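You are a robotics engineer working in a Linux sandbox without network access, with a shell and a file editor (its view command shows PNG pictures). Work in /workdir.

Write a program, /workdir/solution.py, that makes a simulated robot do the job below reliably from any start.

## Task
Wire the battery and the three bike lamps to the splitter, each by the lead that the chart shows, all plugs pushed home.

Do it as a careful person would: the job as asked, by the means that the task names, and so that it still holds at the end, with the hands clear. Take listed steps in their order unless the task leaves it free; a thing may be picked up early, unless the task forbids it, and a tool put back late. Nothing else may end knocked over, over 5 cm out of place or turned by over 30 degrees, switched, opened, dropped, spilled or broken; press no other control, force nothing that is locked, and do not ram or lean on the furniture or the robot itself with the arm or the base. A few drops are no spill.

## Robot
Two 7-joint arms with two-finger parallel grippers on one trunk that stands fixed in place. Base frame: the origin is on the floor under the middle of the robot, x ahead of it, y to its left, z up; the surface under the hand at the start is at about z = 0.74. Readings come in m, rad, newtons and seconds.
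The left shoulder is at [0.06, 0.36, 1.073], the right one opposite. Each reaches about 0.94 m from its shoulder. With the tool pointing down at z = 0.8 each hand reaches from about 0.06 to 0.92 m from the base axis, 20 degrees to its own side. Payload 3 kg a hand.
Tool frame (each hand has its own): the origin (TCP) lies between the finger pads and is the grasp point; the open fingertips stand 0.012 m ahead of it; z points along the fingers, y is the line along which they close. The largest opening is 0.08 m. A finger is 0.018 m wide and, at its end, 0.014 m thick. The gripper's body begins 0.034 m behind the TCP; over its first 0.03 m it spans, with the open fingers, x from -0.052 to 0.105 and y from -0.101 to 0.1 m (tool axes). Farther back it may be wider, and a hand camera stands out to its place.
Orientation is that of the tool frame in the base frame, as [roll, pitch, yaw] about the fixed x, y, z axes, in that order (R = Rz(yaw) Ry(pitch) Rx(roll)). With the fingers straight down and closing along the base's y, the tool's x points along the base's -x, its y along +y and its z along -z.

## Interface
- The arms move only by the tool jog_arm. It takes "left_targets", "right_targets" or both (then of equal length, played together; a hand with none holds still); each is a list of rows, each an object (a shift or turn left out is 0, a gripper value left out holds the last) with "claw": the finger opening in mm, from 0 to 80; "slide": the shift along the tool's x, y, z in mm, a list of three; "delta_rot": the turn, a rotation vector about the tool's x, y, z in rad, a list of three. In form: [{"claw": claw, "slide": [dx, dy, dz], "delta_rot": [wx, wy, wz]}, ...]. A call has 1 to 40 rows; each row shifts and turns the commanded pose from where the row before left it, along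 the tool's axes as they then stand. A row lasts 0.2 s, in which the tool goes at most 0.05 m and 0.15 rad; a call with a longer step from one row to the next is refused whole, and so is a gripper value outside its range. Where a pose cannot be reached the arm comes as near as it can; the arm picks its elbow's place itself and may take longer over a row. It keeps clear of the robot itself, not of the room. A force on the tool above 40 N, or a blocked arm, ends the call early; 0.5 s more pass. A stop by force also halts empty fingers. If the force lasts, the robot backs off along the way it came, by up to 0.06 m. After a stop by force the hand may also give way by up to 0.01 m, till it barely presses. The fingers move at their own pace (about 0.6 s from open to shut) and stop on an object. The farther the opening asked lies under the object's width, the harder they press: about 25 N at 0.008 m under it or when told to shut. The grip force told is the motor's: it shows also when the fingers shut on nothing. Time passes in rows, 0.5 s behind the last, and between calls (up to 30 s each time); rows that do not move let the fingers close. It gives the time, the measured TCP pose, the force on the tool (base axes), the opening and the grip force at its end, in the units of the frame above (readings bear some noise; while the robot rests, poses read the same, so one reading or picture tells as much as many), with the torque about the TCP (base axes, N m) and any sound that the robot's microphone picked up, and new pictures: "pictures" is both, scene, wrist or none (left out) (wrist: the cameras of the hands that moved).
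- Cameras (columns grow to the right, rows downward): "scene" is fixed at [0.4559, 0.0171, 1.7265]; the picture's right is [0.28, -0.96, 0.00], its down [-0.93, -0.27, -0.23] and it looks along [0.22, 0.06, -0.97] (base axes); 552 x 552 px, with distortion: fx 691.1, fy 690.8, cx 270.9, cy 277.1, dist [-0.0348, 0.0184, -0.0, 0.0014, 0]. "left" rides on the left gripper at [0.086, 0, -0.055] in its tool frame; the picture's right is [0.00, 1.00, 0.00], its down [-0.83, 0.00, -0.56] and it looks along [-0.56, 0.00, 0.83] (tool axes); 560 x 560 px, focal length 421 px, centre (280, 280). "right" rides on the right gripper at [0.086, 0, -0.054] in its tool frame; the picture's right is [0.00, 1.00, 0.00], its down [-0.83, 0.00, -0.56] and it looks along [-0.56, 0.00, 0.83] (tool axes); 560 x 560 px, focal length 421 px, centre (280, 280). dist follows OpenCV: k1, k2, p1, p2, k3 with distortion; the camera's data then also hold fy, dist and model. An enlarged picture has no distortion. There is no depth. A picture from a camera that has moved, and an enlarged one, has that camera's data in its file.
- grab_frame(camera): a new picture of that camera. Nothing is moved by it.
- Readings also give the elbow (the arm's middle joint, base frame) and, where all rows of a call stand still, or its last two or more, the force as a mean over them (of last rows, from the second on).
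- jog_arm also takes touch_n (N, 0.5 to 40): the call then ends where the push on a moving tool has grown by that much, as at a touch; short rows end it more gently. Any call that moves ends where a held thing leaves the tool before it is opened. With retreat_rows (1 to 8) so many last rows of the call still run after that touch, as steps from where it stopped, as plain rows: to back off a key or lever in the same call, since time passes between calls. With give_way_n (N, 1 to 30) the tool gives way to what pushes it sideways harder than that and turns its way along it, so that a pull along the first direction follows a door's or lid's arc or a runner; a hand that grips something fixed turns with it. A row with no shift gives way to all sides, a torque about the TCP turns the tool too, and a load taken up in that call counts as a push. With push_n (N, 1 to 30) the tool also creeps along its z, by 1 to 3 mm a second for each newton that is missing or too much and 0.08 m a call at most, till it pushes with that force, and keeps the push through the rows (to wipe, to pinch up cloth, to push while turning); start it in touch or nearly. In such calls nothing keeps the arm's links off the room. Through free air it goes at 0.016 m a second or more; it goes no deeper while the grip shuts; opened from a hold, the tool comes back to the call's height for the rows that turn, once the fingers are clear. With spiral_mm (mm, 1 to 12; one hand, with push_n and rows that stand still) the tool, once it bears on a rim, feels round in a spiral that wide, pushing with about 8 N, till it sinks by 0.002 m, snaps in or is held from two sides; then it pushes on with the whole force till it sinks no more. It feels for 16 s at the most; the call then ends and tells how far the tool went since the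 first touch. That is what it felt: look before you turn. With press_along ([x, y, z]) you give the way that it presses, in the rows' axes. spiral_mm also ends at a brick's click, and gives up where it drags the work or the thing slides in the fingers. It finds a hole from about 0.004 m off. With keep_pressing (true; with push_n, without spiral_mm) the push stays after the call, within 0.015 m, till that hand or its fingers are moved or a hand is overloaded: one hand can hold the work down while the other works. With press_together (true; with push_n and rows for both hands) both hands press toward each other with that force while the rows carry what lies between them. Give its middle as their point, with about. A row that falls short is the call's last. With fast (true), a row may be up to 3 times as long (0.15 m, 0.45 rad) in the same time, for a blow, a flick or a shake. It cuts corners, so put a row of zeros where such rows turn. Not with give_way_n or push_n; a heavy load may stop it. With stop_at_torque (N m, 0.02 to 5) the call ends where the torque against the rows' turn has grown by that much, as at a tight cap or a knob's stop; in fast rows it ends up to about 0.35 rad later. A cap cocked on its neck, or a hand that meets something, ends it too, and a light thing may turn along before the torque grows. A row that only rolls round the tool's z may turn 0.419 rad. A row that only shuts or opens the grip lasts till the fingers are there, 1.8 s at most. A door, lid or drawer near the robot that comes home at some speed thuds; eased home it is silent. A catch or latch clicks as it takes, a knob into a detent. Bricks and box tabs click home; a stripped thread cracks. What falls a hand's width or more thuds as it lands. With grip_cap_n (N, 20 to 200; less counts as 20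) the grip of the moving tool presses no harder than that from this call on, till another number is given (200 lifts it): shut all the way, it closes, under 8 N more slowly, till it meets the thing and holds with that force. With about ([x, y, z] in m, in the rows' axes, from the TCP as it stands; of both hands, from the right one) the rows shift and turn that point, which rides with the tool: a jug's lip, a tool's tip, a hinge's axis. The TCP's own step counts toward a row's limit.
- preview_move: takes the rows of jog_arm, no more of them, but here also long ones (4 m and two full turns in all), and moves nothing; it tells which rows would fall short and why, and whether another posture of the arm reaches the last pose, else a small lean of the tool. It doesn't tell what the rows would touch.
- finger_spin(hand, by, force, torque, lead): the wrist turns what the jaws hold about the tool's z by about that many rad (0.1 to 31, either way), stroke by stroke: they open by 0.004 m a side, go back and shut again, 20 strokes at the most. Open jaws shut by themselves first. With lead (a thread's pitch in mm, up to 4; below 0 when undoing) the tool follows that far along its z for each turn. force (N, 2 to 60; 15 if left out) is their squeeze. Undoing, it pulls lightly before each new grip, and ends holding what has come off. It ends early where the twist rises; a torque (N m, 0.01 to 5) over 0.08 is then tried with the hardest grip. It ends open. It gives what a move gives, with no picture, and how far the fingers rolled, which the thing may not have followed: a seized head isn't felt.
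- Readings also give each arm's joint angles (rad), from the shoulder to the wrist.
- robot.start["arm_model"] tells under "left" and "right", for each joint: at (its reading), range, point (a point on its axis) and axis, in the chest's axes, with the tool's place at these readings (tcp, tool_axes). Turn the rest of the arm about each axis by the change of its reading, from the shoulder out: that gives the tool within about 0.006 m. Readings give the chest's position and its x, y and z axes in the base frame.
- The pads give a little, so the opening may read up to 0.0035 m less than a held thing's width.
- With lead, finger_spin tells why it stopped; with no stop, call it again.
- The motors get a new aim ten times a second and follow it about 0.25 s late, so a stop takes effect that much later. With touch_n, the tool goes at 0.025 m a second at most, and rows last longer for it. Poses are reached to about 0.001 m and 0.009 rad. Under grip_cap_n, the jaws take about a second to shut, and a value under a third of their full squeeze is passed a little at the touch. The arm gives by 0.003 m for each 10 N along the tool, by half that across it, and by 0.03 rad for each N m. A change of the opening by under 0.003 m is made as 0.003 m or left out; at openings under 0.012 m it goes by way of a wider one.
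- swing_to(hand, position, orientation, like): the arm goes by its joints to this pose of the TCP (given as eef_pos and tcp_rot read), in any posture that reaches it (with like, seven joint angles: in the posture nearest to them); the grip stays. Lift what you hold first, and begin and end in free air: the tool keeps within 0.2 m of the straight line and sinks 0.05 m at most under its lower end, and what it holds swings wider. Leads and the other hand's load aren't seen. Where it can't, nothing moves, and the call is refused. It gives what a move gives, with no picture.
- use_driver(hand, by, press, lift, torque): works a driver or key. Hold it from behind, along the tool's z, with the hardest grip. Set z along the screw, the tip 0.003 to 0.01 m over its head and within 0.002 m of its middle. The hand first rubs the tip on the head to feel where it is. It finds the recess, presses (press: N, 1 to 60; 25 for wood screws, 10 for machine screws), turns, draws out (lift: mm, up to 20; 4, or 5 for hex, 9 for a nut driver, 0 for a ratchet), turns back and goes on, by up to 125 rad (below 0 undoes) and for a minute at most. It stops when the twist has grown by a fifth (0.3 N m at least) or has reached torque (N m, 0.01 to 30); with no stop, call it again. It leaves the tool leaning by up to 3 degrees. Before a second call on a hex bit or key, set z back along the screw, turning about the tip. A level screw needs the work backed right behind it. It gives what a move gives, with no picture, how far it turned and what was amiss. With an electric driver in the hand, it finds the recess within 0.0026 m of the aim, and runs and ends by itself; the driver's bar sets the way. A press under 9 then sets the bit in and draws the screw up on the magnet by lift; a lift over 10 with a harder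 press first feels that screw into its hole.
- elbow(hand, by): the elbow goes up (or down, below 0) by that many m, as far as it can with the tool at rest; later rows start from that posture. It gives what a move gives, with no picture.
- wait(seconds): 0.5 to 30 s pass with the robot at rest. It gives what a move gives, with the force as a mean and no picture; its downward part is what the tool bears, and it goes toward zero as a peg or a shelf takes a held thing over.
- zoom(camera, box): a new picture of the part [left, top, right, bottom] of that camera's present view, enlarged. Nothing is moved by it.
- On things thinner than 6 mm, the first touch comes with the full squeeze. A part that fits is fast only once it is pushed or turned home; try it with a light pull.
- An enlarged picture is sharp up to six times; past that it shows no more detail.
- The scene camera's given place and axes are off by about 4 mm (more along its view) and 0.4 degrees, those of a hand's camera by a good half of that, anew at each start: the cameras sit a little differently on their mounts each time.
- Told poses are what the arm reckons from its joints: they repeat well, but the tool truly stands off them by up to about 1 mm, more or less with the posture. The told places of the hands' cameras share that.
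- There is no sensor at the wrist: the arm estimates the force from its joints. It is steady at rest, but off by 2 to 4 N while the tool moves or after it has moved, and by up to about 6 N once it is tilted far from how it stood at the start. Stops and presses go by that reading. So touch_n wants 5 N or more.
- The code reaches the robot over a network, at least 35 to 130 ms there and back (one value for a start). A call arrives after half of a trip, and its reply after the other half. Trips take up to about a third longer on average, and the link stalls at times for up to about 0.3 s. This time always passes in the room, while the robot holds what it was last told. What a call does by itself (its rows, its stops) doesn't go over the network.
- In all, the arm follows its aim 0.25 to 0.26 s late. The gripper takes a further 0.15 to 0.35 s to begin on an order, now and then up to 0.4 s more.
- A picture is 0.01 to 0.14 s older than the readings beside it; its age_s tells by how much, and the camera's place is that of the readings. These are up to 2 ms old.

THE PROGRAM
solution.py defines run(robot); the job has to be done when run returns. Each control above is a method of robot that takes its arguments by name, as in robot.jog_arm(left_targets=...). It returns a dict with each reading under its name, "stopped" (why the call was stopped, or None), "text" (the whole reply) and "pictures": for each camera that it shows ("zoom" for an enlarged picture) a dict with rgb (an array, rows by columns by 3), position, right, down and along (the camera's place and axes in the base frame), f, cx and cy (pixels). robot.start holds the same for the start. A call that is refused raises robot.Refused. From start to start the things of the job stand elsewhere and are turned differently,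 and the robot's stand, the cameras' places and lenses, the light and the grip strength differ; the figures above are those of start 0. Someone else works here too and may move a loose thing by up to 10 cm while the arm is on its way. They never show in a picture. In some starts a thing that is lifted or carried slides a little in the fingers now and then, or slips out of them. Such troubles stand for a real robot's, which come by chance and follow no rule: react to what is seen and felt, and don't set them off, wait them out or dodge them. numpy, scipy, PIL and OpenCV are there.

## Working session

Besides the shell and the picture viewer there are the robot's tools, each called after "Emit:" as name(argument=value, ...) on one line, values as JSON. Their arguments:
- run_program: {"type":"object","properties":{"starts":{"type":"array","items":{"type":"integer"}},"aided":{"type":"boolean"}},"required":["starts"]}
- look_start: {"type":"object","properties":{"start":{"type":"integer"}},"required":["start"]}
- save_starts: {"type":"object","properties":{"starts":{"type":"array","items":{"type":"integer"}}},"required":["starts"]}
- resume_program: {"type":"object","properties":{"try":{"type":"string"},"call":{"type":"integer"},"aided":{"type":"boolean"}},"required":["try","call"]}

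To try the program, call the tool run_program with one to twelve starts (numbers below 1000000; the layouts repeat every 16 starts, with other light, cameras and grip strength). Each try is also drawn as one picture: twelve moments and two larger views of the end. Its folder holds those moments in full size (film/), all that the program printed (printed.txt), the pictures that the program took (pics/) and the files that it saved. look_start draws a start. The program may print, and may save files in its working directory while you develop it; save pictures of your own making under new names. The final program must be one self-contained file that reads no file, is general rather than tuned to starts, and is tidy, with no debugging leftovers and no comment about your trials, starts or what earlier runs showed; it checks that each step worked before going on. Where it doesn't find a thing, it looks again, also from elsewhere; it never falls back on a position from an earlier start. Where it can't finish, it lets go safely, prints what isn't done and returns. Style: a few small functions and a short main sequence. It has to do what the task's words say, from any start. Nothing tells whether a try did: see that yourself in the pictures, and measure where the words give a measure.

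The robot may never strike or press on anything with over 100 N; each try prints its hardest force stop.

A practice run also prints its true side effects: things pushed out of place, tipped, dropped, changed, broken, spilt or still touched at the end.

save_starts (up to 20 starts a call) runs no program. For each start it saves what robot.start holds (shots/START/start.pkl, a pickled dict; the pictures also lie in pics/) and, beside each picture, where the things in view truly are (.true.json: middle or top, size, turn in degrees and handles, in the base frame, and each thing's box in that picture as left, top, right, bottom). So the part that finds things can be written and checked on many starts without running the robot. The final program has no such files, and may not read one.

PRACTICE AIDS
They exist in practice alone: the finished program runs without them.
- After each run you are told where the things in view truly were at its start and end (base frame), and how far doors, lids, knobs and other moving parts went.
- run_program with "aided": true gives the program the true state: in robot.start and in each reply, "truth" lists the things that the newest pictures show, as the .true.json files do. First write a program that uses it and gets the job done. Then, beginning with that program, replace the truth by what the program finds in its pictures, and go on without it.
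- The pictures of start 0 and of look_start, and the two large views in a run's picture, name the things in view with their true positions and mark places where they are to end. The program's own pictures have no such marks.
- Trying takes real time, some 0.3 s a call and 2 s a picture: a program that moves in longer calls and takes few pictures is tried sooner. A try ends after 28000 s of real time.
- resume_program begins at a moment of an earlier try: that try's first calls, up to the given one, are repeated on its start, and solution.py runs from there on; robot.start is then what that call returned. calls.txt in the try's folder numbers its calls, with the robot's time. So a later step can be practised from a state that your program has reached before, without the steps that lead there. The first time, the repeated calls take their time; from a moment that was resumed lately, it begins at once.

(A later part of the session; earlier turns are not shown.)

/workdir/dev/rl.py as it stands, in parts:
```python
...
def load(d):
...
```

```bash
cd /workdir; sed -n 420,900p dev/main.py
```

```text
def survey(arms):
    """What lies where now. Looks again where a plug is missing; the cable's end stands in for one that stays hidden."""
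    for nudge in (0, 0.03):
        table = look_down(arms, nudge)
        if arms.plugged <= table.seated and all(
                len(table.plugs[colour]) >= len(set(CHART[colour]) - arms.plugged) for colour in CHART):
            break
        note('look again')
    arms.plugged &= table.seated
    for colour, plugs in table.plugs.items():
        cells, loose = GRID[table.paint[colour]], len(set(CHART[colour]) - arms.plugged)
        while len(plugs) < loose and len(cells):
            ends = [plug.at for plug in plugs] + [socket(name) for name in arms.plugged & set(CHART[colour])]
            apart = np.min([np.linalg.norm(cells - end, axis=1) for end in ends or [cells.mean(axis=0)]], axis=0)
            plugs.append(Plug(colour, cells[apart.argmax()], None))
        plugs[:] = sorted(plugs[:loose], key=lambda plug: plug.at[1])
    note('table', table)
    return table


# ---------------------------------------------------------------- choosing moves

def socket(name):
    return np.array([0, SOCKETS[name], SOCKET_Z])


def patch(at, heading, along, across, step=0.001):
    """Points, so far apart, of a rectangle that lies at this place and heading."""
    local = lattice(*(np.linspace(low, high, 1 + round((high - low) / step)) for low, high in (along, across)))
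    return at[:2] + local @ np.array([direction(heading)[:2], direction(heading + np.pi / 2)[:2]])


def covered(flat, points):
    """How many of the points fall on set cells of a map."""
    return int(ndimage.map_coordinates(flat.view(np.uint8), (points - GRID[0, 0, :2]).T * 1000, order=0).sum())


def hand_fits(arms, pose):
    """Whether the upright hand's body and camera, down at the table, miss the units and the plugs in them."""
    body = np.vstack([patch(pose, pose[3], (-0.032, 0.032), (-0.104, 0.104), 0.01),
                      patch(pose, pose[3], (-0.106, 0.053), (-0.03, 0.03), 0.01)])
    return body[:, 0].max() < -0.003 and not any(
        np.any((body[:, 0] > -0.036) & (abs(body[:, 1] - SOCKETS[name]) < 0.012)) for name in arms.plugged)


def crowding(table, colour, at, heading, radius):
    """How many square millimetres of other cables, and of bulkier things, lie under or between the open fingers."""
    near, far = radius + 0.0035, radius + FINGER_ROOM + 0.0145
    beside = np.vstack([patch(at, heading, (-0.01, 0.01), across) for across in ((near, far), (-far, -near))])
    between = patch(at, heading, (-0.01, 0.01), (-radius - 0.003, radius + 0.003))
    others = sum(covered(flat, between) for other, flat in table.paint.items() if other != colour)
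    return max(covered(table.clutter, beside) + others - 8, 0), max(covered(table.bulky, beside) - 4, 0)


def grips(arms, table, skill, plug, goal, at, heading, radius, cost):
    """The ways to grip across the lead at this spot and take it to the goal."""
    for skew in np.radians([0, 10, -10, 20, -20]):
        if hand_fits(arms, np.r_[at, heading + skew]):
            cables, bulk = crowding(table, plug.colour, at, heading + skew, radius)
            hindrance = (0.003 if skill is carry_cable else 0.0006) * cables + 0.005 * bulk + 0.08 * abs(skew)
            for hand, side in SIDE.items():
                yaw, stretch = wrist_yaw(hand, heading + skew), arms.stretch(hand, at, goal)
                if stretch < REACH and -3.75 < side * yaw < 1.85:
                    pose = np.r_[at[:2], FINGERTIP, yaw, 0]
                    yield Move(cost + hindrance + 0.01 * stretch, skill, hand, pose, plug, goal)


def plug_grips(arms, table, skill, plug, goal):
    if plug.heading is not None:
        at = plug.at - 0.002 * direction(plug.heading)
        yield from grips(arms, table, skill, plug, goal, at, plug.heading, PLUG_RADIUS, 0)


def cable_spots(arms, table, plug):
    """Places where the plug's cable lies on the table, each with the heading toward the plug."""
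    cells = GRID[table.paint[plug.colour]]
    ends = [(other.at, 0.035) for other in table.plugs[plug.colour] if other.heading is not None]
    ends += [(socket(name), 0.13) for name in arms.plugged & set(CHART[plug.colour])]
    for cell in cells[np.unique(np.round(cells / 0.008), axis=0, return_index=True)[1]]:
        near = cells[np.linalg.norm(cells - cell, axis=1) < 0.011]
        if len(near) > 50 and all(np.linalg.norm(cell - end) > distance for end, distance in ends):
            at = near.mean(axis=0)
            axis = np.linalg.svd(near - at, full_matrices=False)[2][0]
            axis *= np.sign(axis @ (plug.at - at))
            yield at, np.arctan2(axis[1], axis[0])


def rakes(arms, table, plug, at, radius, cost):
    """The ways to set shut fingers down between the board and this spot of the lead, and draw it forward."""
    goal = np.array([-0.135 if arms.plugged else -0.11, 0.93 * at[1], 0])
    wired = [flat for colour, flat in table.paint.items() if arms.plugged & set(CHART[colour])]
    for behind in (0.022, 0.016, 0.012, 0.009, 0.006):
        start = np.array([min(at[0] + radius + behind, -0.0205), at[1], 0])
        if goal[0] < at[0] - 0.005 and start[0] - at[0] > 0.003 and at[1] < 0.28 and (
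                start[0] < -0.075 or all(abs(SOCKETS[name] - at[1]) > 0.12 for name in arms.plugged)):
            under = covered(table.clutter, patch(start, 0, (-0.005, 0.009), (-0.015, 0.015)))
            depth = 0.005 if start[0] > -0.045 else 0.011
            under += covered(table.bulky, patch(start, 0, (-depth, 0.01), (-0.018, 0.018)))
            track = patch(start, 0, (goal[0] - start[0] - 0.01, 0), (-0.016, 0.016))
            snagged = sum(covered(flat, track) for flat in wired)
            hand = min(SIDE, key=lambda hand: arms.stretch(hand, start))
            yield Move(cost + 0.003 * max(under - 8, 0) + 0.001 * snagged + 0.5 * abs(0.016 - behind), rake, hand,
                       np.r_[start, 0, 0], plug, goal)


def moves(arms, table, plug, place):
    """All moves that get a plug to, or nearer to, this place."""
    yield from plug_grips(arms, table, carry_plug, plug, place)
    if plug.heading is not None:
        yield from rakes(arms, table, plug, plug.at - 0.008 * direction(plug.heading), PLUG_RADIUS, 0.08)
    for at, heading in cable_spots(arms, table, plug):
        distance = np.linalg.norm(at - plug.at)
        yield from grips(arms, table, carry_cable, plug, place, at, heading, CABLE_RADIUS, 0.03 + distance)
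        yield from rakes(arms, table, plug, at, CABLE_RADIUS, 0.08 + distance)


def cheapest(arms, options):
    """The best move or None, where each earlier move of its kind at the same spot counts against it."""
    def repeats(move):
        return sum(old.skill is move.skill and np.linalg.norm((old.pose - move.pose)[:2]) < 0.015 for old in arms.tried)

    return min(options, key=lambda move: move.cost + 0.06 * repeats(move), default=None)


# ---------------------------------------------------------------- handling the leads

def rake(arms, move):
    """Draws what lies in front of the move's spot away from the board with shut fingers.

    Near the board the hand leans back to miss the units; it stands up as it goes, so that nothing wedges under it.
    """
    def on_table(x, y, lift):
        tilt = np.interp(x, (-0.062, -0.042, -0.024), (0, 0.24, 0.43))
        return np.array([x, y, FINGERTIP * np.cos(tilt) + 0.009 * np.sin(tilt) + lift, 0, tilt])

    hand, start = move.hand, move.pose[:2]
    arms.move({hand: [on_table(*start, 0.1), on_table(*start, 0.016)], **aside(hand)}, opening=0)
    above = arms.lower(hand, on_table(*start, 0), 0.004)
    note('above', above)
    if above > 0.007:
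        raise Trouble('the fingers came down on something')
    way = np.linspace(start, move.goal[:2], 12)
    lifts = np.interp(range(len(way)), (0, 2), (above, min(above, 0.0007))) + 0.0012
    arms.move({hand: [on_table(*spot, lift) for spot, lift in zip(way, lifts)]
               + [on_table(*way[-1] + (0.006, 0), lift) for lift in (0.004, 0.025, 0.05)]}, step=0.03)


def hover(arms, move, radius, look=False):
    arms.move({move.hand: [raised(move.pose, 0.108), raised(move.pose, 0.053)], **aside(move.hand)},
              opening=2 * (radius + FINGER_ROOM), look=look)


def holds(arms, hand, radius):
    return -0.0036 < arms.gap(hand) - 2 * radius < 0.001


def pinch(arms, hand, pose, radius, beyond=0.0):
    """Comes down to the pose, or feels for the table beyond it, and shuts on something of that radius."""
    arms.move({hand: [raised(pose, 0.013)]}, step=0.02)
    above = arms.lower(hand, pose, beyond)
    note('above', above)
    if above > max(radius - 0.002, 0.002):
        raise Trouble('the fingers came down on something')
    arms.grip(hand, 0)
    note('gap', arms.gap(hand))
    if not holds(arms, hand, radius):
        raise Trouble('the grip missed')


def pick_plug(arms, move):
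    """Looks at the plug from close by and grips it; gives where its middle should then sit, in the tool's axes."""
    hand, plug = move.hand, move.plug
    hover(arms, move, PLUG_RADIUS, look=True)
    view = arms.view(hand)
    seen, score = fit_plug(view, view.masks(arms.table_colour[hand]), plug.colour, plug.at, [plug.heading])
    note('hover', (seen.at - plug.at)[:2] * 1000, np.degrees(seen.heading - plug.heading), score)
    pose = move.pose + np.r_[(seen.at - plug.at)[:2], 0.002, seen.heading - plug.heading, 0]
    if score < 0.5 or np.linalg.norm(seen.at - plug.at) > 0.006 or abs(seen.heading - plug.heading) > 0.2:
        raise Trouble('the plug is no longer there')
    pinch(arms, hand, pose, PLUG_RADIUS)
    pose = arms.pose(hand)
    return (seen.at - pose[:3]) @ tool_axes(pose[3], 0) * (1, 0, 1)


def within_reach(arms, path, colour, length):
    """The path, drawn in where a lead of this length that is plugged in at its other end would go taut."""
    path = np.array(path, float)
    for name in arms.plugged & set(CHART[colour]):
        mouth = socket(name) - (0.04, 0, 0)
        away = path[:, :3] - mouth
        path[:, :3] = mouth + away * np.minimum(1, max(length - 0.07, 0.1) / np.linalg.norm(away, axis=1))[:, None]
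    return path


def let_go(arms, hand):
    arms.grip(hand, max(arms.gap(hand) + 0.008, 0.014))
    pose = arms.pose(hand)
    arms.move({hand: [at_height(pose, max(pose[2], 0.11))]})


def lay_down(arms, move, overhang):
    """Lays the held lead down so that its plug, overhang beyond the fingers, points outward at the goal."""
    hand, (x, y, _) = move.hand, move.goal
    side, height = np.sign(y), 0.055 + min(overhang, 0.1)
    above = np.array([x, y - side * min(overhang, 0.025), height, wrist_yaw(hand, side * np.pi / 2), 0])
    down = np.array([x, y - side * overhang, FINGERTIP + 0.003, above[3], 0])
    lifted = at_height(arms.pose(hand), height)
    path = within_reach(arms, [lifted, above, down], move.plug.colour, LEAD_LENGTH - overhang)
    while not hand_fits(arms, path[-1]):
        path[1:, 0] -= 0.005
    arms.move({hand: [*path[:-1], at_height(path[-1], 0.028)]}, step=0.025)
    arms.lower(hand, path[-1])
    let_go(arms, hand)


def carry_plug(arms, move):
    pick_plug(arms, move)
    lay_down(arms, move, 0)


def carry_cable(arms, move):
    hover(arms, move, CABLE_RADIUS)
    pinch(arms, move.hand, move.pose, CABLE_RADIUS, 0.004)
    lay_down(arms, move, np.linalg.norm((move.pose[:3] - move.plug.at)[:2]))


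def push_home(arms, hand, ready):
    """Pushes the held plug in from the ready pose, harder if it sticks; tells whether it snapped home."""
    arms.move({hand: [ready]}, step=0.01)
    for force in (24, 30):
        arms.jog({hand: [{}] * 3}, push_n=force, spiral_mm=6, press_along=tool_axes(*ready[3:])[0].tolist())
        note('pushed', force, (arms.pose(hand) - ready) * 1000, 'snap' in arms.reply['text'], str(arms.reply['stopped'])[30:70])
        if 'snap' in arms.reply['text']:
            return True
        if arms.pose(hand)[0] < ready[0] + 0.006 or not holds(arms, hand, PLUG_RADIUS):
            break
    return False


def press_tight(arms, hand):
    """Presses a plug that has snapped in from fresh, level grips, which free it of any cant, until it gives no more."""
    for _ in range(3):
        arms.grip(hand, 0.018)
        arms.move({hand: [(-PLUG_HALF - 0.003, arms.pose(hand)[1], SOCKET_Z + 0.007, 0, 0)]})
        arms.grip(hand, 0)
        start = arms.pose(hand)
        if not holds(arms, hand, PLUG_RADIUS):
            raise Trouble('the plug did not stay in its socket')
        arms.jog({hand: arms.rows(hand, [start + (0.012, 0, 0, 0, 0)], 0.0007)}, touch_n=16)
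        note('tight', (arms.pose(hand) - start) * 1000, str(arms.reply['stopped'])[28:70])
        if arms.pose(hand)[0] < start[0] + 0.0008:
            break


def aim(arms, hand, name, grasp):
    """The pose that holds the plug level with its pin just before the socket, by the hand's picture of both."""
    if not holds(arms, hand, PLUG_RADIUS):
        raise Trouble('the plug slid out of the grip')
    note('expected', grasp * 1000)
    grasp, tilt = held_plug(arms, hand, grasp)
    offset, score = fit_rings(arms.view(hand), np.zeros(4), [SOCKETS[name]], (0, 0.3, 0.3, 0))
    note('ring', name, offset[1:3] * 1000, score, 'held', grasp * 1000, np.degrees(tilt))
    middle = socket(name) + (-PLUG_HALF - PIN - 0.003, offset[1] if score > 0.2 else 0, 0.0007)
    return np.r_[middle - tool_axes(0, tilt) @ grasp, 0, tilt]


def plug_in(arms, move):
    """Brings a plug before the socket at the goal and pushes it home."""
    hand, name = move.hand, min(SOCKETS, key=lambda name: abs(SOCKETS[name] - move.goal[1]))
    grasp, before = pick_plug(arms, move), np.r_[move.goal + (-0.045, 0, 0.008), 0, 0]
    start = arms.pose(hand)
    turned = np.array([max(start[0] - 0.01, -0.14), 0.75 * start[1] + 0.25 * before[1], 0.12, 0.3 * start[3], 0])
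    way = [at_height(start, 0.055), turned, before + (-0.012, 0, 0.05, 0, 0)] if move.plug.at[2] < SOCKET_Z else []
    arms.move({hand: within_reach(arms, [*way, before], move.plug.colour, LEAD_LENGTH)}, step=0.025, look=True)
    if not push_home(arms, hand, aim(arms, hand, name, grasp)):
        arms.move({hand: [np.r_[-0.045, arms.pose(hand)[1:]]]}, step=0.005)
        raise Trouble(f'the {move.plug.colour} plug did not go into {name}')
    press_tight(arms, hand)
    arms.plugged.add(name)
    let_go(arms, hand)


def shed(arms, hand):
    """Sweeps the open fingers to and fro just above the leads, which strips off a cable that hangs over a pad."""
    y = np.clip(arms.pose(hand)[1], -0.1, 0.1)
    sweep = ((0, 0.11), (0, 0.03), (0.08, 0.03), (-0.08, 0.03), (-0.04, 0.03), (-0.04, 0.11))
    arms.move({hand: [(-0.17, y + by, z, 0, 0) for by, z in sweep]}, step=0.03, opening=0.06)


def recover(arms):
    """Sets down what a hand still holds, away from the board, opens the hands and lifts them."""
    for hand in SIDE:
        pose, shut, empty = arms.pose(hand), arms.reply[hand + '_grasp_force'] > 5, arms.gap(hand) < 0.001
        with suppress(Trouble):
            if shut and not empty and pose[2] > 0.022:
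                pose[0] = min(pose[0], -0.15)
                arms.move({hand: [at_height(pose, max(pose[2], 0.06)), at_height(pose, 0.028)]}, step=0.02)
                arms.lower(hand, at_height(pose, FINGERTIP + 0.003))
        with suppress(Trouble):
            if pose[2] < 0.2:
                let_go(arms, hand)
                if shut and empty:
                    shed(arms, hand)


def attempt(arms, move):
    """Makes the move, and looks at what came of it."""
    note('move', move)
    arms.tried.append(move)
    arms.unwind(move.hand)
    try:
        move.skill(arms, move)
    except Trouble as trouble:
        note('trouble', trouble)
        recover(arms)
    return survey(arms)


# ---------------------------------------------------------------- the job

def lane_moves(arms, table, colour, lane, rank):
    """Moves for those plugs of a lead that are not yet in its lane. The lead of rank 0 need only be within grasp."""
    plugs = table.plugs[colour]
    for plug, other, side in zip(plugs, plugs[::-1], (-1, 1)):
        end = LEAD_LENGTH / 2 + side * lane[1]
        straight = side * other.at[1] + np.sqrt(max(LEAD_LENGTH ** 2 - (other.at[0] - lane[0]) ** 2, 0)) - 0.005
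        place = np.array([lane[0], side * np.clip(straight, end, 0.245), PLUG_RADIUS])
        if rank == 0 and plug.at[0] > lane[0] - 0.016:
            ready = any(move.cost < EASY for move in plug_grips(arms, table, plug_in, plug, place))
        else:
            ready = abs(plug.at[0] - lane[0]) < 0.016 and end - 0.018 < side * plug.at[1] < abs(place[1]) + 0.018
        if not ready:
            for move in moves(arms, table, plug, place):
                yield move._replace(cost=move.cost - 0.07 * rank + 0.1 * plug.at[0])


def lay_out(arms):
    """Spreads the leads in lanes clear of the board; gives the colours, the nearest lane first, and the table.

    The lanes are staggered, so that no two plugs lie side by side and the front lead sticks out toward its unit.
    """
    table = survey(arms)
    order = sorted(CHART, key=lambda colour: -GRID[table.paint[colour]][:, 0].mean())
    stagger = 0.024 * np.sign(SOCKETS[CHART[order[-1]][1]]) * np.array([-1, 1, -1, 1])
    lanes = np.c_[np.linspace(-0.121, max(table.front + 0.034, -0.26), len(order)), stagger]
    for _ in range(26):
        move = cheapest(arms, (move for rank, (colour, lane) in enumerate(zip(order, lanes))
                               for move in lane_moves(arms, table, colour, lane, rank)))
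        if move is None:
            break
        table = attempt(arms, move)
    return order, table


def open_place(arms, table, colour, side, target):
    """A place on this side that is clear of the other leads, and from where one hand reaches the target."""
    others = np.any([flat for other, flat in table.paint.items() if other != colour], axis=0)
    room = np.minimum(ndimage.distance_transform_edt(~others) / 1000, 0.04)
    x, y = GRID[..., 0], side * GRID[..., 1]
    too_far = np.min([arms.stretch(hand, GRID, target) for hand in SIDE], axis=0) > REACH - 0.015
    allowed = (x < -0.145) & (x > table.front + 0.034) & (y > 0.1) & (y < 0.245)
    return GRID[allowed][(room - 0.1 * np.hypot(x + 0.15, y - 0.2) - too_far)[allowed].argmax()]


def wiring_move(arms, table, colour):
    """The next move for a lead: its far end goes into the splitter, then its near end into the battery or lamp."""
    free = [name for name in CHART[colour] if name not in arms.plugged]
    if not free or not table.plugs[colour]:
        return None
    if free[0] in table.seated:  # in its socket, but it has not snapped home
        plug = Plug(colour, socket(free[0]) - (PLUG_HALF + 0.004, 0, 0), 0.0)
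        pose = np.r_[plug.at + (-0.002, 0, FINGERTIP - PLUG_RADIUS), 0, 0]
        return Move(0, plug_in, min(SIDE, key=lambda hand: arms.stretch(hand, plug.at)), pose, plug, socket(free[0]))
    side = np.sign(SOCKETS[CHART[colour][1]]) * (-1 if len(free) == 2 else 1)
    plug = max(table.plugs[colour], key=lambda plug: side * plug.at[1])
    direct = [move._replace(cost=move.cost - EASY) for move in plug_grips(arms, table, plug_in, plug, socket(free[0]))]
    return cheapest(arms, [*direct, *moves(arms, table, plug, open_place(arms, table, colour, side, socket(free[0])))])


def wire(arms, order, table):
    """Plugs the leads in, in this order; a lead that will not go in is taken up again after the others."""
    for colour in order * 3:
        for _ in range(8):
            move = wiring_move(arms, table, colour)
            if move is None:
                break
            table = attempt(arms, move)


def run(robot):
    arms = Arms(robot)
    try:
        find_board(arms)
        wire(arms, *lay_out(arms))
    except Trouble as trouble:
        print('Stopped:', trouble)
        recover(arms)
    missing = [name for name in SOCKETS if name not in arms.plugged]
    print('Not plugged in: ' + ', '.join(missing) if missing else 'All eight plugs are home.')
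```

```bash
cd /workdir; cat dev/calls.py; ls runs/027_start67/ ; ls runs/027_start67/pics | head -400 | tr '\n' ' '; python dev/calls.py runs/027_start67 140 215
```

```text
import sys,pickle,re,numpy as np
from scipy.spatial.transform import Rotation as R
np.set_printoptions(precision=1,suppress=True,linewidth=200)
d=sys.argv[1]; D=pickle.load(open(d+'/log.pkl','rb')); L=D['log']
def pose(r,h):
    e=R.from_matrix(D['axes'].T@R.from_euler('xyz',r[h+'_tcp_rot']).as_matrix()@np.diag([-1,1,-1])).as_rotvec()
    return np.r_[(np.array(r[h+'_eef_pos'])-D['origin'])@D['axes']*1000,np.degrees(e)]
for i in range(int(sys.argv[2])-1,int(sys.argv[3])):
    n,kw,r=L[i]
    hs=[h for h in('left','right') if h+'_targets' in kw]
    h=hs[0] if hs else 'left'
    rows=kw.get(h+'_targets',[])
    tot=np.sum([x.get('slide',[0,0,0]) for x in rows],axis=0) if rows else 0
    print(i+1,'%.1f'%r['t'],h[0],len(rows),tot,{k:v for k,v in kw.items() if 'targets' not in k},pose(r,h),'F',np.array(r[h+'_force']),'gap %.1f'%(r[h+'_finger_gap']*1000),'gf',r[h+'_grasp_force'],str(r['stopped'])[:int(sys.argv[4]) if len(sys.argv)>4 else 60],'SNAP' if 'snap' in r['text'] else '')
calls.txt
film
film.png
pics
printed.txt
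solution.py
000_left.json 000_left.png 000_right.json 000_right.png 000_scene.json 000_scene.png 001_left.json 001_left.png 001_right.json 001_right.png 002_left.json 002_left.png 002_right.json 002_right.png 004_left.json 004_left.png 004_right.json 004_right.png 005_left.json 005_left.png 005_right.json 005_right.png 016_left.json 016_left.png 016_right.json 016_right.png 030_left.json 030_left.png 030_right.json 030_right.png 037_left.json 037_left.png 037_right.json 037_right.png 040_left.json 040_left.png 040_right.json 040_right.png 052_left.json 052_left.png 052_right.json 052_right.png 059_left.json 059_left.png 059_right.json 059_right.png 072_left.json 072_left.png 072_right.json 072_right.png 084_left.json 084_left.png 084_right.json 084_right.png 097_left.json 097_left.png 097_right.json 097_right.png 098_left.json 098_left.png 098_right.json 098_right.png 108_left.json 108_left.png 108_right.json 108_right.png 109_left.json 109_left.png 109_right.json 109_right.png 119_left.json 119_left.png 119_right.json 119_right.png 125_left.json 125_left.png 125_right.json 125_right.png 131_left.json 131_left.png 131_right.json 131_right.png 143_left.json 143_left.png 143_right.json 143_right.png 144_left.json 144_left.png 144_right.json 144_right.png 155_left.json 155_left.png 155_right.json 155_right.png 156_left.json 156_left.png 156_right.json 156_right.png 161_left.json 161_left.png 171_left.json 171_left.png 171_right.json 171_right.png 172_left.json 172_left.png 172_right.json 172_right.png 176_right.json 176_right.png 187_left.json 187_left.png 187_right.json 187_right.png 199_left.json 199_left.png 199_right.json 199_right.png 212_left.json 212_left.png 212_right.json 212_right.png 213_left.json 213_left.png 213_right.json 213_right.png 225_left.json 225_left.png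 225_right.json 225_right.png 226_left.json 226_left.png 226_right.json 226_right.png 230_left.json 230_left.png 240_left.json 240_left.png 240_right.json 240_right.png 247_left.json 247_left.png 247_right.json 247_right.png 258_left.json 258_left.png 258_right.json 258_right.png 270_left.json 270_left.png 270_right.json 270_right.png 271_left.json 271_left.png 271_right.json 271_right.png 276_left.json 276_left.png 285_left.json 285_left.png 285_right.json 285_right.png 296_left.json 296_left.png 296_right.json 296_right.png 297_left.json 297_left.png 297_right.json 297_right.png 301_left.json 301_left.png 311_left.json 311_left.png 311_right.json 311_right.png 312_left.json 312_left.png 312_right.json 312_right.png 317_left.json 317_left.png 327_left.json 327_left.png 327_right.json 327_right.png 328_left.json 328_left.png 328_right.json 328_right.png 336_left.json 336_left.png 336_right.json 336_right.png 337_left.json 337_left.png 337_right.json 337_right.png 342_left.json 342_left.png 351_left.json 351_left.png 351_right.json 351_right.png 352_left.json 352_left.png 352_right.json 352_right.png 356_left.json 356_left.png 366_left.json 366_left.png 366_right.json 366_right.png 367_left.json 367_left.png 367_right.json 367_right.png 371_right.json 371_right.png 381_left.json 381_left.png 381_right.json 381_right.png 382_left.json 382_left.png 382_right.json 382_right.png 389_left.json 389_left.png 389_right.json 389_right.png 390_left.json 390_left.png 390_right.json 390_right.png 397_left.json 397_left.png 397_right.json 397_right.png 398_left.json 398_left.png 398_right.json 398_right.png 406_left.json 406_left.png 406_right.json 406_right.png 407_left.json 407_left.png 407_right.json 407_right.png 414_left.json 414_left.png 414_right.json 414_right.png 415_left.json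 415_left.png 415_right.json 415_right.png 422_left.json 422_left.png 422_right.json 422_right.png 424_left.json 424_left.png 424_right.json 424_right.png 432_left.json 432_left.png 432_right.json 432_right.png 433_left.json 433_left.png 433_right.json 433_right.png 438_right.json 438_right.png 448_left.json 448_left.png 448_right.json 448_right.png Traceback (most recent call last):
  File "/workdir/dev/calls.py", line 4, in <module>
    d=sys.argv[1]; D=pickle.load(open(d+'/log.pkl','rb')); L=D['log']
                                 ~~~~^^^^^^^^^^^^^^^^^^^
FileNotFoundError: [Errno 2] No such file or directory: 'runs/027_start67/log.pkl'
```

```bash
cd /workdir; sed -n 150,230p runs/027_start67/calls.txt | cut -c1-220; cat dev/mont.py
```

```text
150 372.7 s jog_arm
151 376.8 s jog_arm
152 377.9 s jog_arm
153 381.5 s jog_arm
154 382.3 s jog_arm
155 383.4 s jog_arm
156 387.6 s jog_arm
157 388.9 s jog_arm
158 389.7 s jog_arm
159 390.8 s jog_arm
160 391.9 s jog_arm
161 395.7 s jog_arm
162 403.1 s jog_arm
163 404.3 s jog_arm
164 407.6 s jog_arm
165 408.3 s jog_arm
166 409.5 s jog_arm
167 418.0 s jog_arm
168 420.6 s jog_arm
169 423.4 s jog_arm
170 424.5 s jog_arm
171 425.7 s jog_arm
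172 428.7 s jog_arm
173 430.7 s jog_arm
174 434.5 s jog_arm
175 435.7 s jog_arm
176 439.4 s jog_arm
177 440.2 s jog_arm
178 441.3 s jog_arm
179 446.7 s jog_arm
180 448.1 s jog_arm
181 448.9 s jog_arm
182 450.0 s jog_arm
183 451.2 s jog_arm
184 454.1 s jog_arm
185 458.8 s jog_arm
186 459.8 s jog_arm
187 463.0 s jog_arm
188 464.1 s jog_arm
189 469.4 s jog_arm
190 470.5 s jog_arm
191 479.2 s jog_arm
192 480.3 s jog_arm
193 481.1 s jog_arm
194 482.2 s jog_arm
195 484.7 s jog_arm
196 485.8 s jog_arm
197 486.8 s jog_arm
198 489.9 s jog_arm
199 496.4 s jog_arm
200 497.3 s jog_arm
201 500.0 s jog_arm
202 500.8 s jog_arm
203 501.9 s jog_arm
204 503.1 s jog_arm
205 507.4 s jog_arm
206 512.9 s jog_arm
207 514.1 s jog_arm
208 517.8 s jog_arm
209 518.5 s jog_arm
210 519.7 s jog_arm
211 524.6 s jog_arm
212 527.6 s jog_arm
213 528.6 s jog_arm
214 529.7 s jog_arm
215 532.7 s jog_arm
216 536.8 s swing_to
217 540.6 s jog_arm
218 541.6 s jog_arm
219 545.4 s jog_arm
220 546.1 s jog_arm
221 547.1 s jog_arm
222 549.4 s jog_arm
223 552.6 s jog_arm
224 553.5 s jog_arm
225 554.7 s jog_arm
226 557.7 s jog_arm
227 562.2 s jog_arm
228 563.4 s jog_arm
229 566.5 s jog_arm
230 567.7 s jog_arm
import sys,cv2,numpy as np,os
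def mont(files,out,cols=3,size=560,flip=True,crop=None):
    ims=[]
    for f in files:
        im=cv2.imread(f) if isinstance(f,str) else f
        if isinstance(f,str) and flip and 'scene' not in f and 'film' not in f and 'map' not in f: im=im[::-1,::-1]
        if crop: im=im[crop[1]:crop[3],crop[0]:crop[2]]
        im=cv2.resize(im,(size,int(size*im.shape[0]/im.shape[1])),interpolation=cv2.INTER_AREA if size<im.shape[1] else cv2.INTER_CUBIC)
        if isinstance(f,str): cv2.putText(im,os.path.basename(f)[:-4],(5,im.shape[0]-8),0,0.6,(0,255,255),2)
        ims.append(im)
    H=max(i.shape[0] for i in ims)
    ims=[np.vstack([i,np.zeros((H-i.shape[0],size,3),np.uint8)]) for i in ims]
    while len(ims)%cols: ims.append(np.zeros_like(ims[0]))
    cv2.imwrite(out,np.vstack([np.hstack(ims[i:i+cols]) for i in range(0,len(ims),cols)]))
if __name__=='__main__':
    mont(sys.argv[4:],sys.argv[1],int(sys.argv[2]),int(sys.argv[3]))
```

```bash
cd /workdir; P=runs/027_start67/pics; python dev/mont.py /tmp/m.png 4 480 $P/171_left.png $P/171_right.png $P/172_right.png $P/176_right.png $P/187_left.png $P/187_right.png $P/199_left.png $P/199_right.png $P/212_left.png $P/212_right.png $P/225_left.png $P/225_right.png
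```

```text
(no output)
```

View /tmp/m.png

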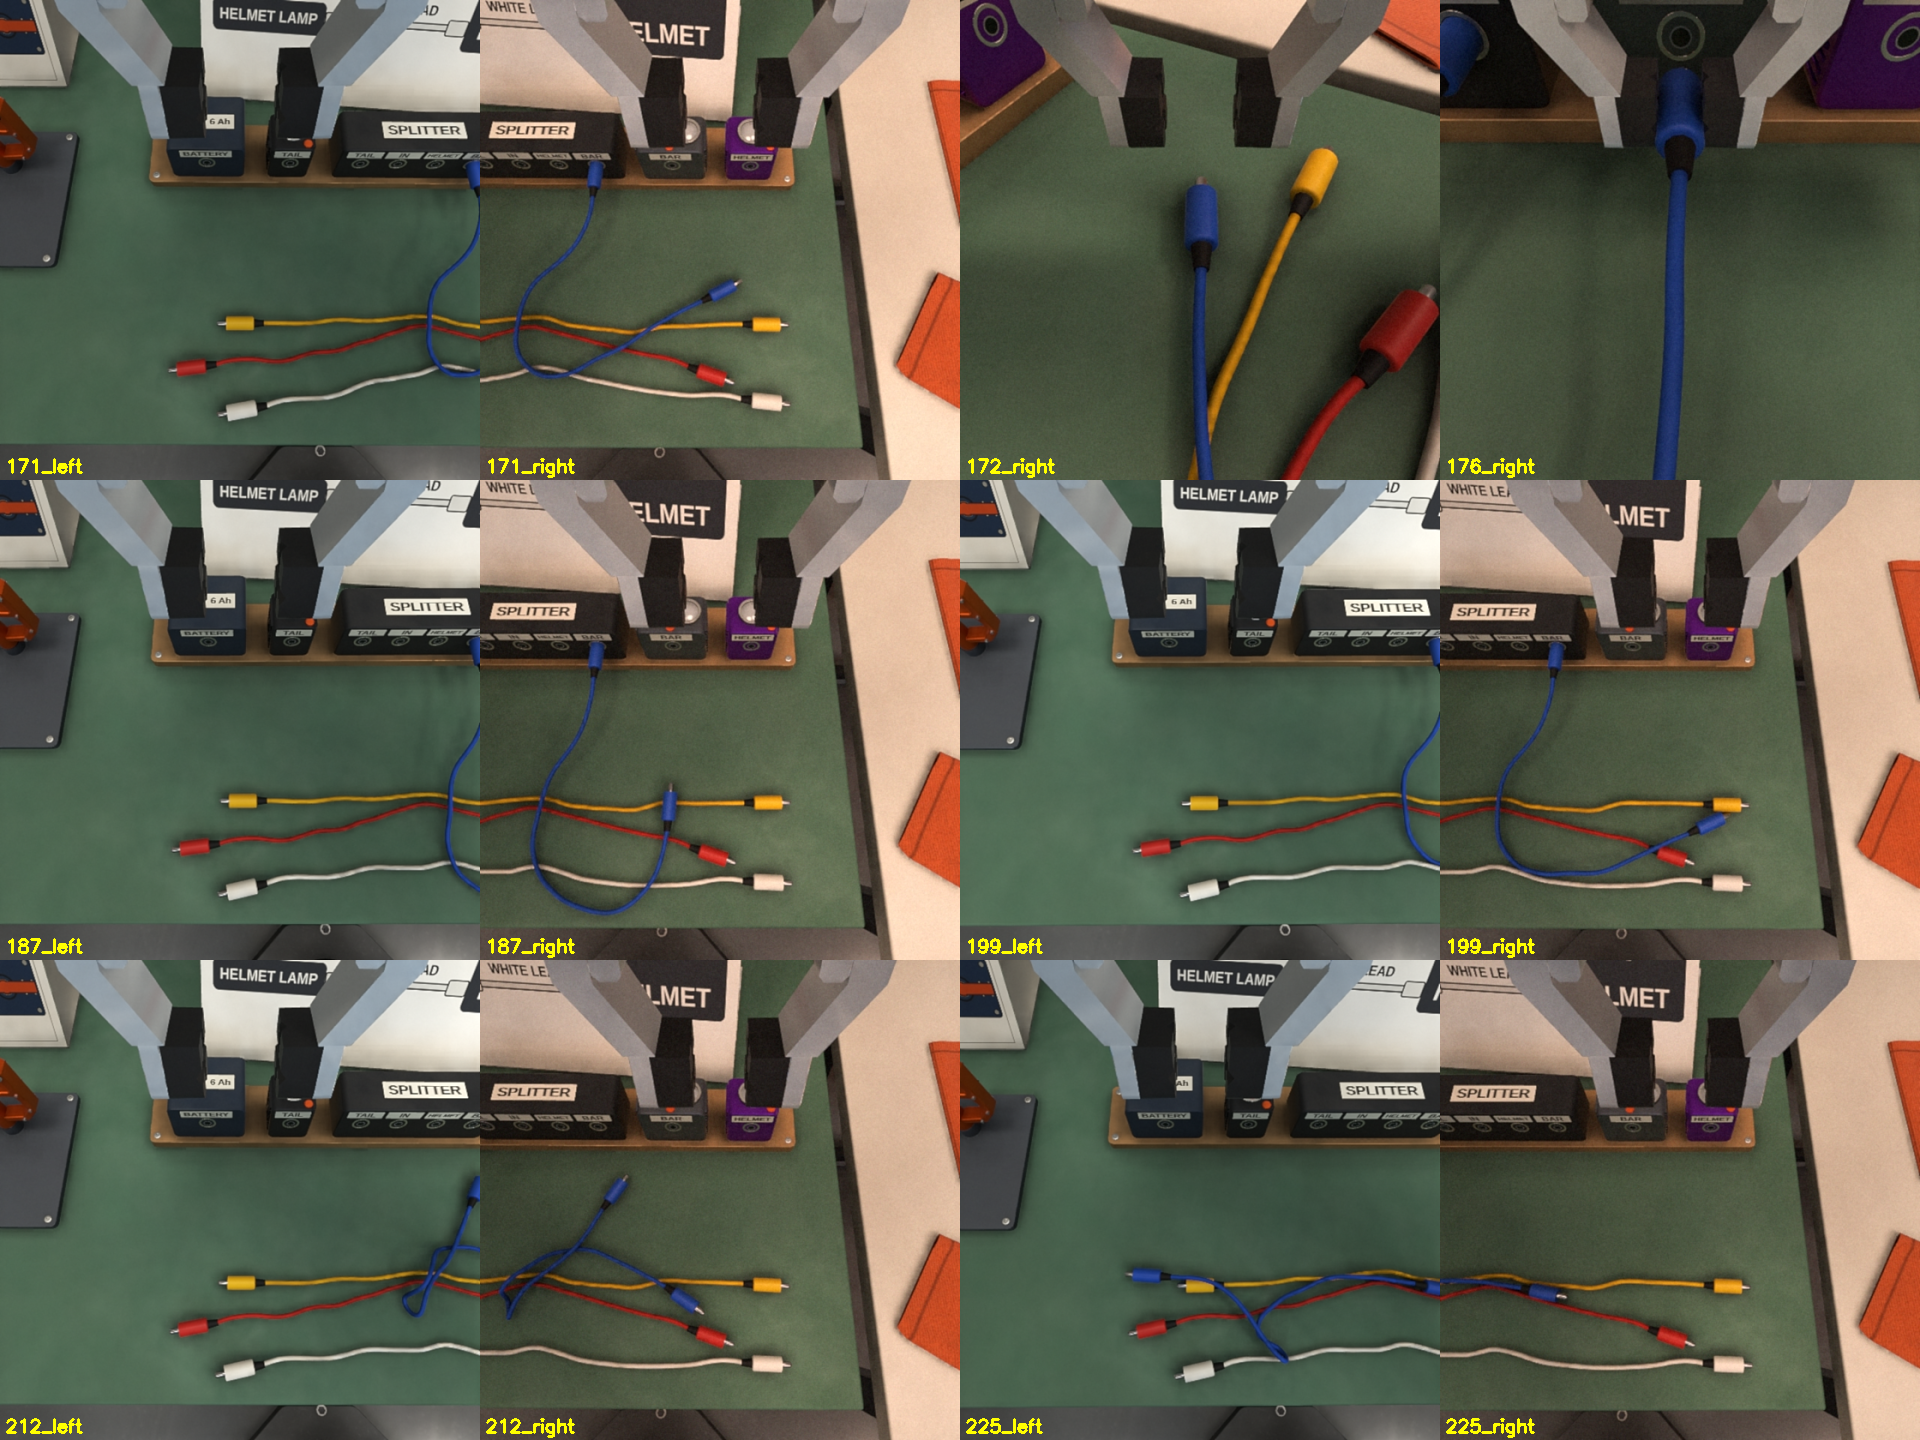

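```bash
cd /workdir; cp solution.py dev/final_v2.py; cat > solution.py <<'EOF'
def run(robot):
    s = robot.start
    print(s['text'][:1500])
    print(s.get('stopped'))
EOF
```

```text
(no output)
```

Emit:
resume_program(try="027_start67", call=179)

```text
start 67: the program ran to its end; ended at 447 s after 0 calls; force stops 0; side effects: ls blue lead is still touched; picture: runs/028_start67/film.png
truly, at the start (base frame, m): blue lead middle [0.586, -0.015, 0.743]; blue plug middle [0.592, 0.187, 0.746], turned -2.0 degrees; blue plug middle [0.578, -0.217, 0.746], turned 178.0 degrees; red lead middle [0.548, 0.081, 0.744]; red plug middle [0.572, 0.281, 0.746], turned -1.0 degrees; red plug middle [0.526, -0.12, 0.746], turned 177.0 degrees; white lead middle [0.473, -0.035, 0.743]; white plug middle [0.508, 0.163, 0.746], turned -10.0 degrees; white plug middle [0.438, -0.234, 0.746], turned 170.0 degrees; yellow lead middle [0.551, 0.077, 0.743]; yellow plug middle [0.513, 0.274, 0.746], turned 1.0 degrees; yellow plug middle [0.595, -0.12, 0.747], turned -172.0 degrees; wiring chart middle [0.806, 0.037, 0.873], turned -94.0 degrees; pedal platform middle [0.627, 0.46, 0.81], turned -90.0 degrees; spindle nut middle [0.544, 0.49, 0.763], turned -90.0 degrees
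truly, at the end (base frame, m): blue lead middle [0.443, 0.129, 0.756]; blue plug middle [0.464, 0.26, 0.754], turned 10.0 degrees; blue plug middle [0.453, -0.022, 0.747], turned -10.0 degrees; red lead middle [0.439, 0.053, 0.743]; red plug middle [0.417, 0.252, 0.747], turned 12.0 degrees; red plug middle [0.413, -0.143, 0.747], turned 162.0 degrees; white lead middle [0.393, 0.008, 0.743]; white plug middle [0.381, 0.209, 0.747], turned 12.0 degrees; white plug middle [0.39, -0.194, 0.747], turned 178.0 degrees; yellow lead middle [0.462, 0.006, 0.743]; yellow plug middle [0.457, 0.207, 0.747], turned 0.0 degrees; yellow plug middle [0.459, -0.196, 0.747], turned 177.0 degrees; spindle nut middle [0.544, 0.49, 0.763], turned -90.0 degrees; pedal platform middle [0.627, 0.46, 0.81], turned -90.0 degrees; orange t-shirt middle [0.527, -0.578, 0.742], its own corners (two of the hem, then the upper outer ends) [[0.758, -0.745, 0.742], [0.758, -0.412, 0.742], [0.412, -0.326, 0.743], [0.412, -0.83, 0.743]], the middle of its top edge [0.324, -0.578, 0.742], 100% lying open; wiring chart middle [0.806, 0.037, 0.873], turned -94.0 degrees
t: 446.7
left_eef_pos: [0.4637, 0.2114, 0.7684]
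left_tcp_rot: [3.138, 0.005, -1.567]
left_force: [1.9, -0.2, -0.5]
left_ft_torque: [0.02, 0.26, 0.07]
left_finger_gap: 0.0027
left_grasp_force: 32.8
left_joint angles: [0.766, 0.4, -0.309, 2.56, 0.524, 0.234, 1.545]
left_elbow: [0.2179, 0.2419, 1.3329]
right_eef_pos: [0.3898, -0.4698, 1.0399]
right_tcp_rot: [3.14, 0.0, 3.133]
right_force: [-0.5, -1.5, 0.0]
right_ft_torque: [0.23, -0.08, 0.11]
right_finger_gap: 0.0144
right_grasp_force: 0.0
right_joint angles: [0.766, -1.065, -0.962, 2.66, -0.82, 1.372, 0.375]
right_elbow: [-0.0759, -0.585, 1.2669]
left joints allow a turn about the tool's z of: [6.283, -1.047]
chest position: [-0.0002, 0.0001, 1.0731]
chest axes: [[1.0, 0.0, 0.0001], [0.0, 1.0, 0.0], [-0.0001, 0.0, 1.0]]
None
```

```bash
cd /workdir; cp dev/final_v2.py solution.py; wc -l runs/027_start67/calls.txt; tail -3 runs/027_start67/calls.txt; cat runs/027_start67/pics/176_right.json; echo; cat runs/027_start67/pics/448_right.json; ls runs/027_start67/pics | tail -3; head -30 runs/027_start67/calls.txt; cat dev/surveys.py
```

```text
394 runs/027_start67/calls.txt
392 923.0 s jog_arm
393 924.0 s jog_arm
394 926.4 s jog_arm
{"position": [0.4818, -0.1027, 0.8446], "right": [-0.0009, 1.0, 0.0022], "down": [0.8282, -0.0005, 0.5604], "along": [0.5604, 0.0023, -0.8282], "f": 420.7, "cx": 280.0, "cy": 280.0, "age_s": 0.034}
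{"position": [0.4182, -0.1497, 1.1005], "right": [-0.001, 1.0, -0.0047], "down": [0.9426, 0.0025, 0.3341], "along": [0.3341, -0.0041, -0.9425], "f": 420.7, "cx": 280.0, "cy": 280.0, "age_s": 0.047}448_left.png
448_right.json
448_right.png
1 2.6 s jog_arm
2 6.3 s jog_arm
3 8.2 s jog_arm
4 14.9 s jog_arm
5 15.9 s jog_arm
6 19.1 s jog_arm
7 20.2 s jog_arm
8 22.2 s jog_arm
9 25.4 s jog_arm
10 26.5 s jog_arm
11 27.8 s jog_arm
12 30.7 s jog_arm
13 34.9 s jog_arm
14 36.0 s jog_arm
15 40.0 s jog_arm
16 40.8 s jog_arm
17 41.9 s jog_arm
18 45.4 s jog_arm
19 48.6 s jog_arm
20 49.7 s jog_arm
21 51.7 s jog_arm
22 54.6 s jog_arm
23 58.1 s jog_arm
24 62.2 s jog_arm
25 63.0 s jog_arm
26 66.7 s jog_arm
27 69.8 s jog_arm
28 74.6 s swing_to
29 79.1 s jog_arm
30 80.1 s jog_arm
# montage of the survey pictures (both hands, stitched) of a run without logs: run from to step
import sys,glob,json,os,cv2,numpy as np
d=sys.argv[1]; out=[]
fs=sorted(glob.glob(d+'/pics/*_left.json'),key=lambda f:int(os.path.basename(f).split('_')[0]))
for f in fs:
    n=int(os.path.basename(f).split('_')[0]); r=f.replace('_left','_right')
    if n<3 or not os.path.exists(r): continue
    a,b=json.load(open(f)),json.load(open(r))
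    if min(a['position'][2],b['position'][2])<1.0 or abs(a['position'][0]-b['position'][0])>0.01 or a['position'][1]-b['position'][1]>0.39: continue
    ims=[cv2.imread(x[:-5]+'.png')[::-1,::-1] for x in (f,r)]
    im=np.hstack([ims[0][150:,140:500],ims[1][150:,60:450]]); im=cv2.resize(im,None,fx=0.55,fy=0.55,interpolation=cv2.INTER_AREA)
    out.append((n,im))
print(len(out),[n for n,_ in out])
a,b=int(sys.argv[2]),int(sys.argv[3]); sel=[]
for k,(n,im) in list(enumerate(out))[a:b]:
    cv2.putText(im,f'{k}',(4,16),0,0.55,(255,255,255),2); sel.append(cv2.copyMakeBorder(im,1,1,1,1,0))
while len(sel)%4: sel.append(sel[0]*0)
cv2.imwrite('/tmp/m.png',np.vstack([np.hstack(sel[i:i+4]) for i in range(0,len(sel),4)]))
```

```bash
cd /workdir; python - <<'EOF'
import pickle,glob,os
d=sorted(glob.glob('runs/014*'))[0]
D=pickle.load(open(d+'/log.pkl','rb'))
print([(i+1,kw.get('pictures'),[h for h in('left','right') if h+'_targets' in kw]) for i,(n,kw,r) in enumerate(D['log']) if kw.get('pictures','none')!='none'][:40])
print(sorted({int(os.path.basename(f).split('_')[0]) for f in glob.glob(d+'/pics/*.png')})[:45])
print(len(D['log']))
EOF
awk '{print $1, $2-p, $4; p=$2}' runs/027_start67/calls.txt | sed -n 185,260p | tr '\n' ';'
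```

```text
[(1, 'wrist', ['left', 'right']), (2, 'wrist', ['left', 'right']), (3, 'wrist', ['left', 'right']), (4, 'wrist', ['left', 'right']), (7, 'wrist', ['left']), (12, 'wrist', ['left', 'right']), (13, 'wrist', ['left', 'right']), (16, 'wrist', ['right']), (21, 'wrist', ['left', 'right']), (26, 'wrist', ['left', 'right']), (27, 'wrist', ['left', 'right']), (30, 'wrist', ['right']), (35, 'wrist', ['left', 'right']), (40, 'wrist', ['left', 'right']), (45, 'wrist', ['left', 'right']), (50, 'wrist', ['left']), (55, 'wrist', ['left', 'right']), (60, 'wrist', ['left', 'right']), (61, 'wrist', ['left', 'right']), (64, 'wrist', ['left']), (69, 'wrist', ['left', 'right']), (74, 'wrist', ['left', 'right']), (79, 'wrist', ['right']), (84, 'wrist', ['left', 'right']), (89, 'wrist', ['left', 'right']), (94, 'wrist', ['left', 'right']), (99, 'wrist', ['left']), (104, 'wrist', ['left', 'right']), (105, 'wrist', ['left', 'right']), (108, 'wrist', ['left']), (109, 'wrist', ['left']), (114, 'wrist', ['left', 'right']), (115, 'wrist', ['left', 'right']), (118, 'wrist', ['right']), (119, 'wrist', ['right']), (124, 'wrist', ['left', 'right']), (125, 'wrist', ['left', 'right']), (128, 'wrist', ['left']), (129, 'wrist', ['left']), (134, 'wrist', ['left', 'right'])]
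[0, 1, 2, 4, 5, 9, 16, 18, 22, 29, 36, 38, 42, 49, 56, 63, 70, 76, 83, 84, 88, 94, 101, 107, 113, 119, 125, 131, 136, 137, 141, 142, 148, 149, 152, 153, 159, 160, 164, 165, 171, 172, 175, 176, 182]
184
185 4.7 jog_arm;186 1 jog_arm;187 3.2 jog_arm;188 1.1 jog_arm;189 5.3 jog_arm;190 1.1 jog_arm;191 8.7 jog_arm;192 1.1 jog_arm;193 0.8 jog_arm;194 1.1 jog_arm;195 2.5 jog_arm;196 1.1 jog_arm;197 1 jog_arm;198 3.1 jog_arm;199 6.5 jog_arm;200 0.9 jog_arm;201 2.7 jog_arm;202 0.8 jog_arm;203 1.1 jog_arm;204 1.2 jog_arm;205 4.3 jog_arm;206 5.5 jog_arm;207 1.2 jog_arm;208 3.7 jog_arm;209 0.7 jog_arm;210 1.2 jog_arm;211 4.9 jog_arm;212 3 jog_arm;213 1 jog_arm;214 1.1 jog_arm;215 3 jog_arm;216 4.1 swing_to;217 3.8 jog_arm;218 1 jog_arm;219 3.8 jog_arm;220 0.7 jog_arm;221 1 jog_arm;222 2.3 jog_arm;223 3.2 jog_arm;224 0.9 jog_arm;225 1.2 jog_arm;226 3 jog_arm;227 4.5 jog_arm;228 1.2 jog_arm;229 3.1 jog_arm;230 1.2 jog_arm;231 5.2 jog_arm;232 1.1 jog_arm;233 8.8 jog_arm;234 1 jog_arm;235 0.7 jog_arm;236 1.2 jog_arm;237 2.3 jog_arm;238 1.1 jog_arm;239 1 jog_arm;240 2.4 jog_arm;241 4.5 jog_arm;242 0.9 jog_arm;243 4.3 jog_arm;244 0.8 jog_arm;245 1.1 jog_arm;246 4.2 jog_arm;247 3.2 jog_arm;248 1.1 jog_arm;249 1.2 jog_arm;250 2.9 jog_arm;251 4.4 jog_arm;252 1 jog_arm;253 3.2 jog_arm;254 1.2 jog_arm;255 4.5 jog_arm;256 1.1 jog_arm;257 4.1 jog_arm;258 1.6 jog_arm;259 0.8 jog_arm;260 1.1 jog_arm;
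```

```bash
cd /workdir; awk '{print $1, $2-p; p=$2}' runs/027_start67/calls.txt | sed -n 110,182p | tr '\n' ';'
```

```text
110 1.2;111 2.9;112 4.6;113 1;114 2.7;115 0.8;116 1.2;117 1.5;118 3;119 0.8;120 1.1;121 1.2;122 3;123 4.3;124 1;125 3.1;126 1.2;127 5.1;128 1.1;129 4;130 1;131 0.8;132 1.1;133 2.4;134 1.2;135 1.1;136 2.3;137 3.6;138 1.1;139 3.2;140 1.1;141 3.6;142 1.1;143 8.8;144 9.5;145 1.9;146 2.2;147 3.2;148 2.4;149 1.2;150 2.3;151 4.1;152 1.1;153 3.6;154 0.8;155 1.1;156 4.2;157 1.3;158 0.8;159 1.1;160 1.1;161 3.8;162 7.4;163 1.2;164 3.3;165 0.7;166 1.2;167 8.5;168 2.6;169 2.8;170 1.1;171 1.2;172 3;173 2;174 3.8;175 1.2;176 3.7;177 0.8;178 1.1;179 5.4;180 1.4;181 0.8;182 1.1;
```

```bash
cd /workdir; cat > solution.py <<'EOF'
def run(robot):
    s = robot.start
    print(s['text'][:1800])
    print(s.get('stopped'))
    for cam in ('right',):
        robot.grab_frame(camera=cam)
EOF
```

```text
(no output)
```

Emit:
resume_program(try="027_start67", call=142)

```text
start 67: the program ran to its end; ended at 341 s after 1 calls; force stops 0; side effects: ls blue lead b is still touched; picture: runs/029_start67/film.png
truly, at the start (base frame, m): blue lead middle [0.586, -0.015, 0.743]; blue plug middle [0.592, 0.187, 0.746], turned -2.0 degrees; blue plug middle [0.578, -0.217, 0.746], turned 178.0 degrees; red lead middle [0.548, 0.081, 0.744]; red plug middle [0.572, 0.281, 0.746], turned -1.0 degrees; red plug middle [0.526, -0.12, 0.746], turned 177.0 degrees; white lead middle [0.473, -0.035, 0.743]; white plug middle [0.508, 0.163, 0.746], turned -10.0 degrees; white plug middle [0.438, -0.234, 0.746], turned 170.0 degrees; yellow lead middle [0.551, 0.077, 0.743]; yellow plug middle [0.513, 0.274, 0.746], turned 1.0 degrees; yellow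 plug middle [0.595, -0.12, 0.747], turned -172.0 degrees; wiring chart middle [0.806, 0.037, 0.873], turned -94.0 degrees; pedal platform middle [0.627, 0.46, 0.81], turned -90.0 degrees; spindle nut middle [0.544, 0.49, 0.763], turned -90.0 degrees
truly, at the end (base frame, m): blue lead middle [0.487, -0.051, 0.764]; blue plug middle [0.599, -0.027, 0.782], turned -90.0 degrees; blue plug middle [0.585, -0.103, 0.782], turned -90.0 degrees; red lead middle [0.436, 0.053, 0.743]; red plug middle [0.417, 0.252, 0.747], turned 7.0 degrees; red plug middle [0.413, -0.144, 0.747], turned 162.0 degrees; white lead middle [0.402, 0.007, 0.743]; white plug middle [0.381, 0.205, 0.747], turned 10.0 degrees; white plug middle [0.391, -0.194, 0.747], turned 175.0 degrees; yellow lead middle [0.459, 0.006, 0.743]; yellow plug middle [0.457, 0.207, 0.747], turned 0.0 degrees; wiring chart middle [0.806, 0.037, 0.873], turned -94.0 degrees; spindle nut middle [0.544, 0.49, 0.763], turned -90.0 degrees; pedal platform middle [0.627, 0.46, 0.81], turned -90.0 degrees
t: 341.2
left_eef_pos: [0.394, 0.5302, 1.0409]
left_tcp_rot: [3.141, 0.004, 3.135]
left_force: [0.4, -0.4, -0.3]
left_ft_torque: [-0.04, 0.22, 0.11]
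left_finger_gap: 0.0195
left_grasp_force: 0.1
left_joint angles: [0.204, -0.625, -0.648, 2.637, -0.415, 1.061, -0.141]
left_elbow: [-0.0581, 0.4349, 1.3679]
right_eef_pos: [0.5843, -0.1034, 0.7893]
right_tcp_rot: [-3.138, 0.007, -3.14]
right_force: [-2.4, -1.5, -1.5]
right_ft_torque: [0.14, -0.21, 0.04]
right_finger_gap: 0.0117
right_grasp_force: 32.9
right_joint angles: [0.59, 0.574, -0.127, 2.077, 0.134, 0.494, 0.365]
right_elbow: [0.2651, -0.235, 1.2939]
right joints allow a turn about the tool's z of: [2.269, -4.712]
chest position: [-0.0002, 0.0001, 1.0731]
chest axes: [[1.0, 0.0, 0.0001], [0.0, 1.0, 0.0], [-0.0001, 0.0, 1.0]]
None
```

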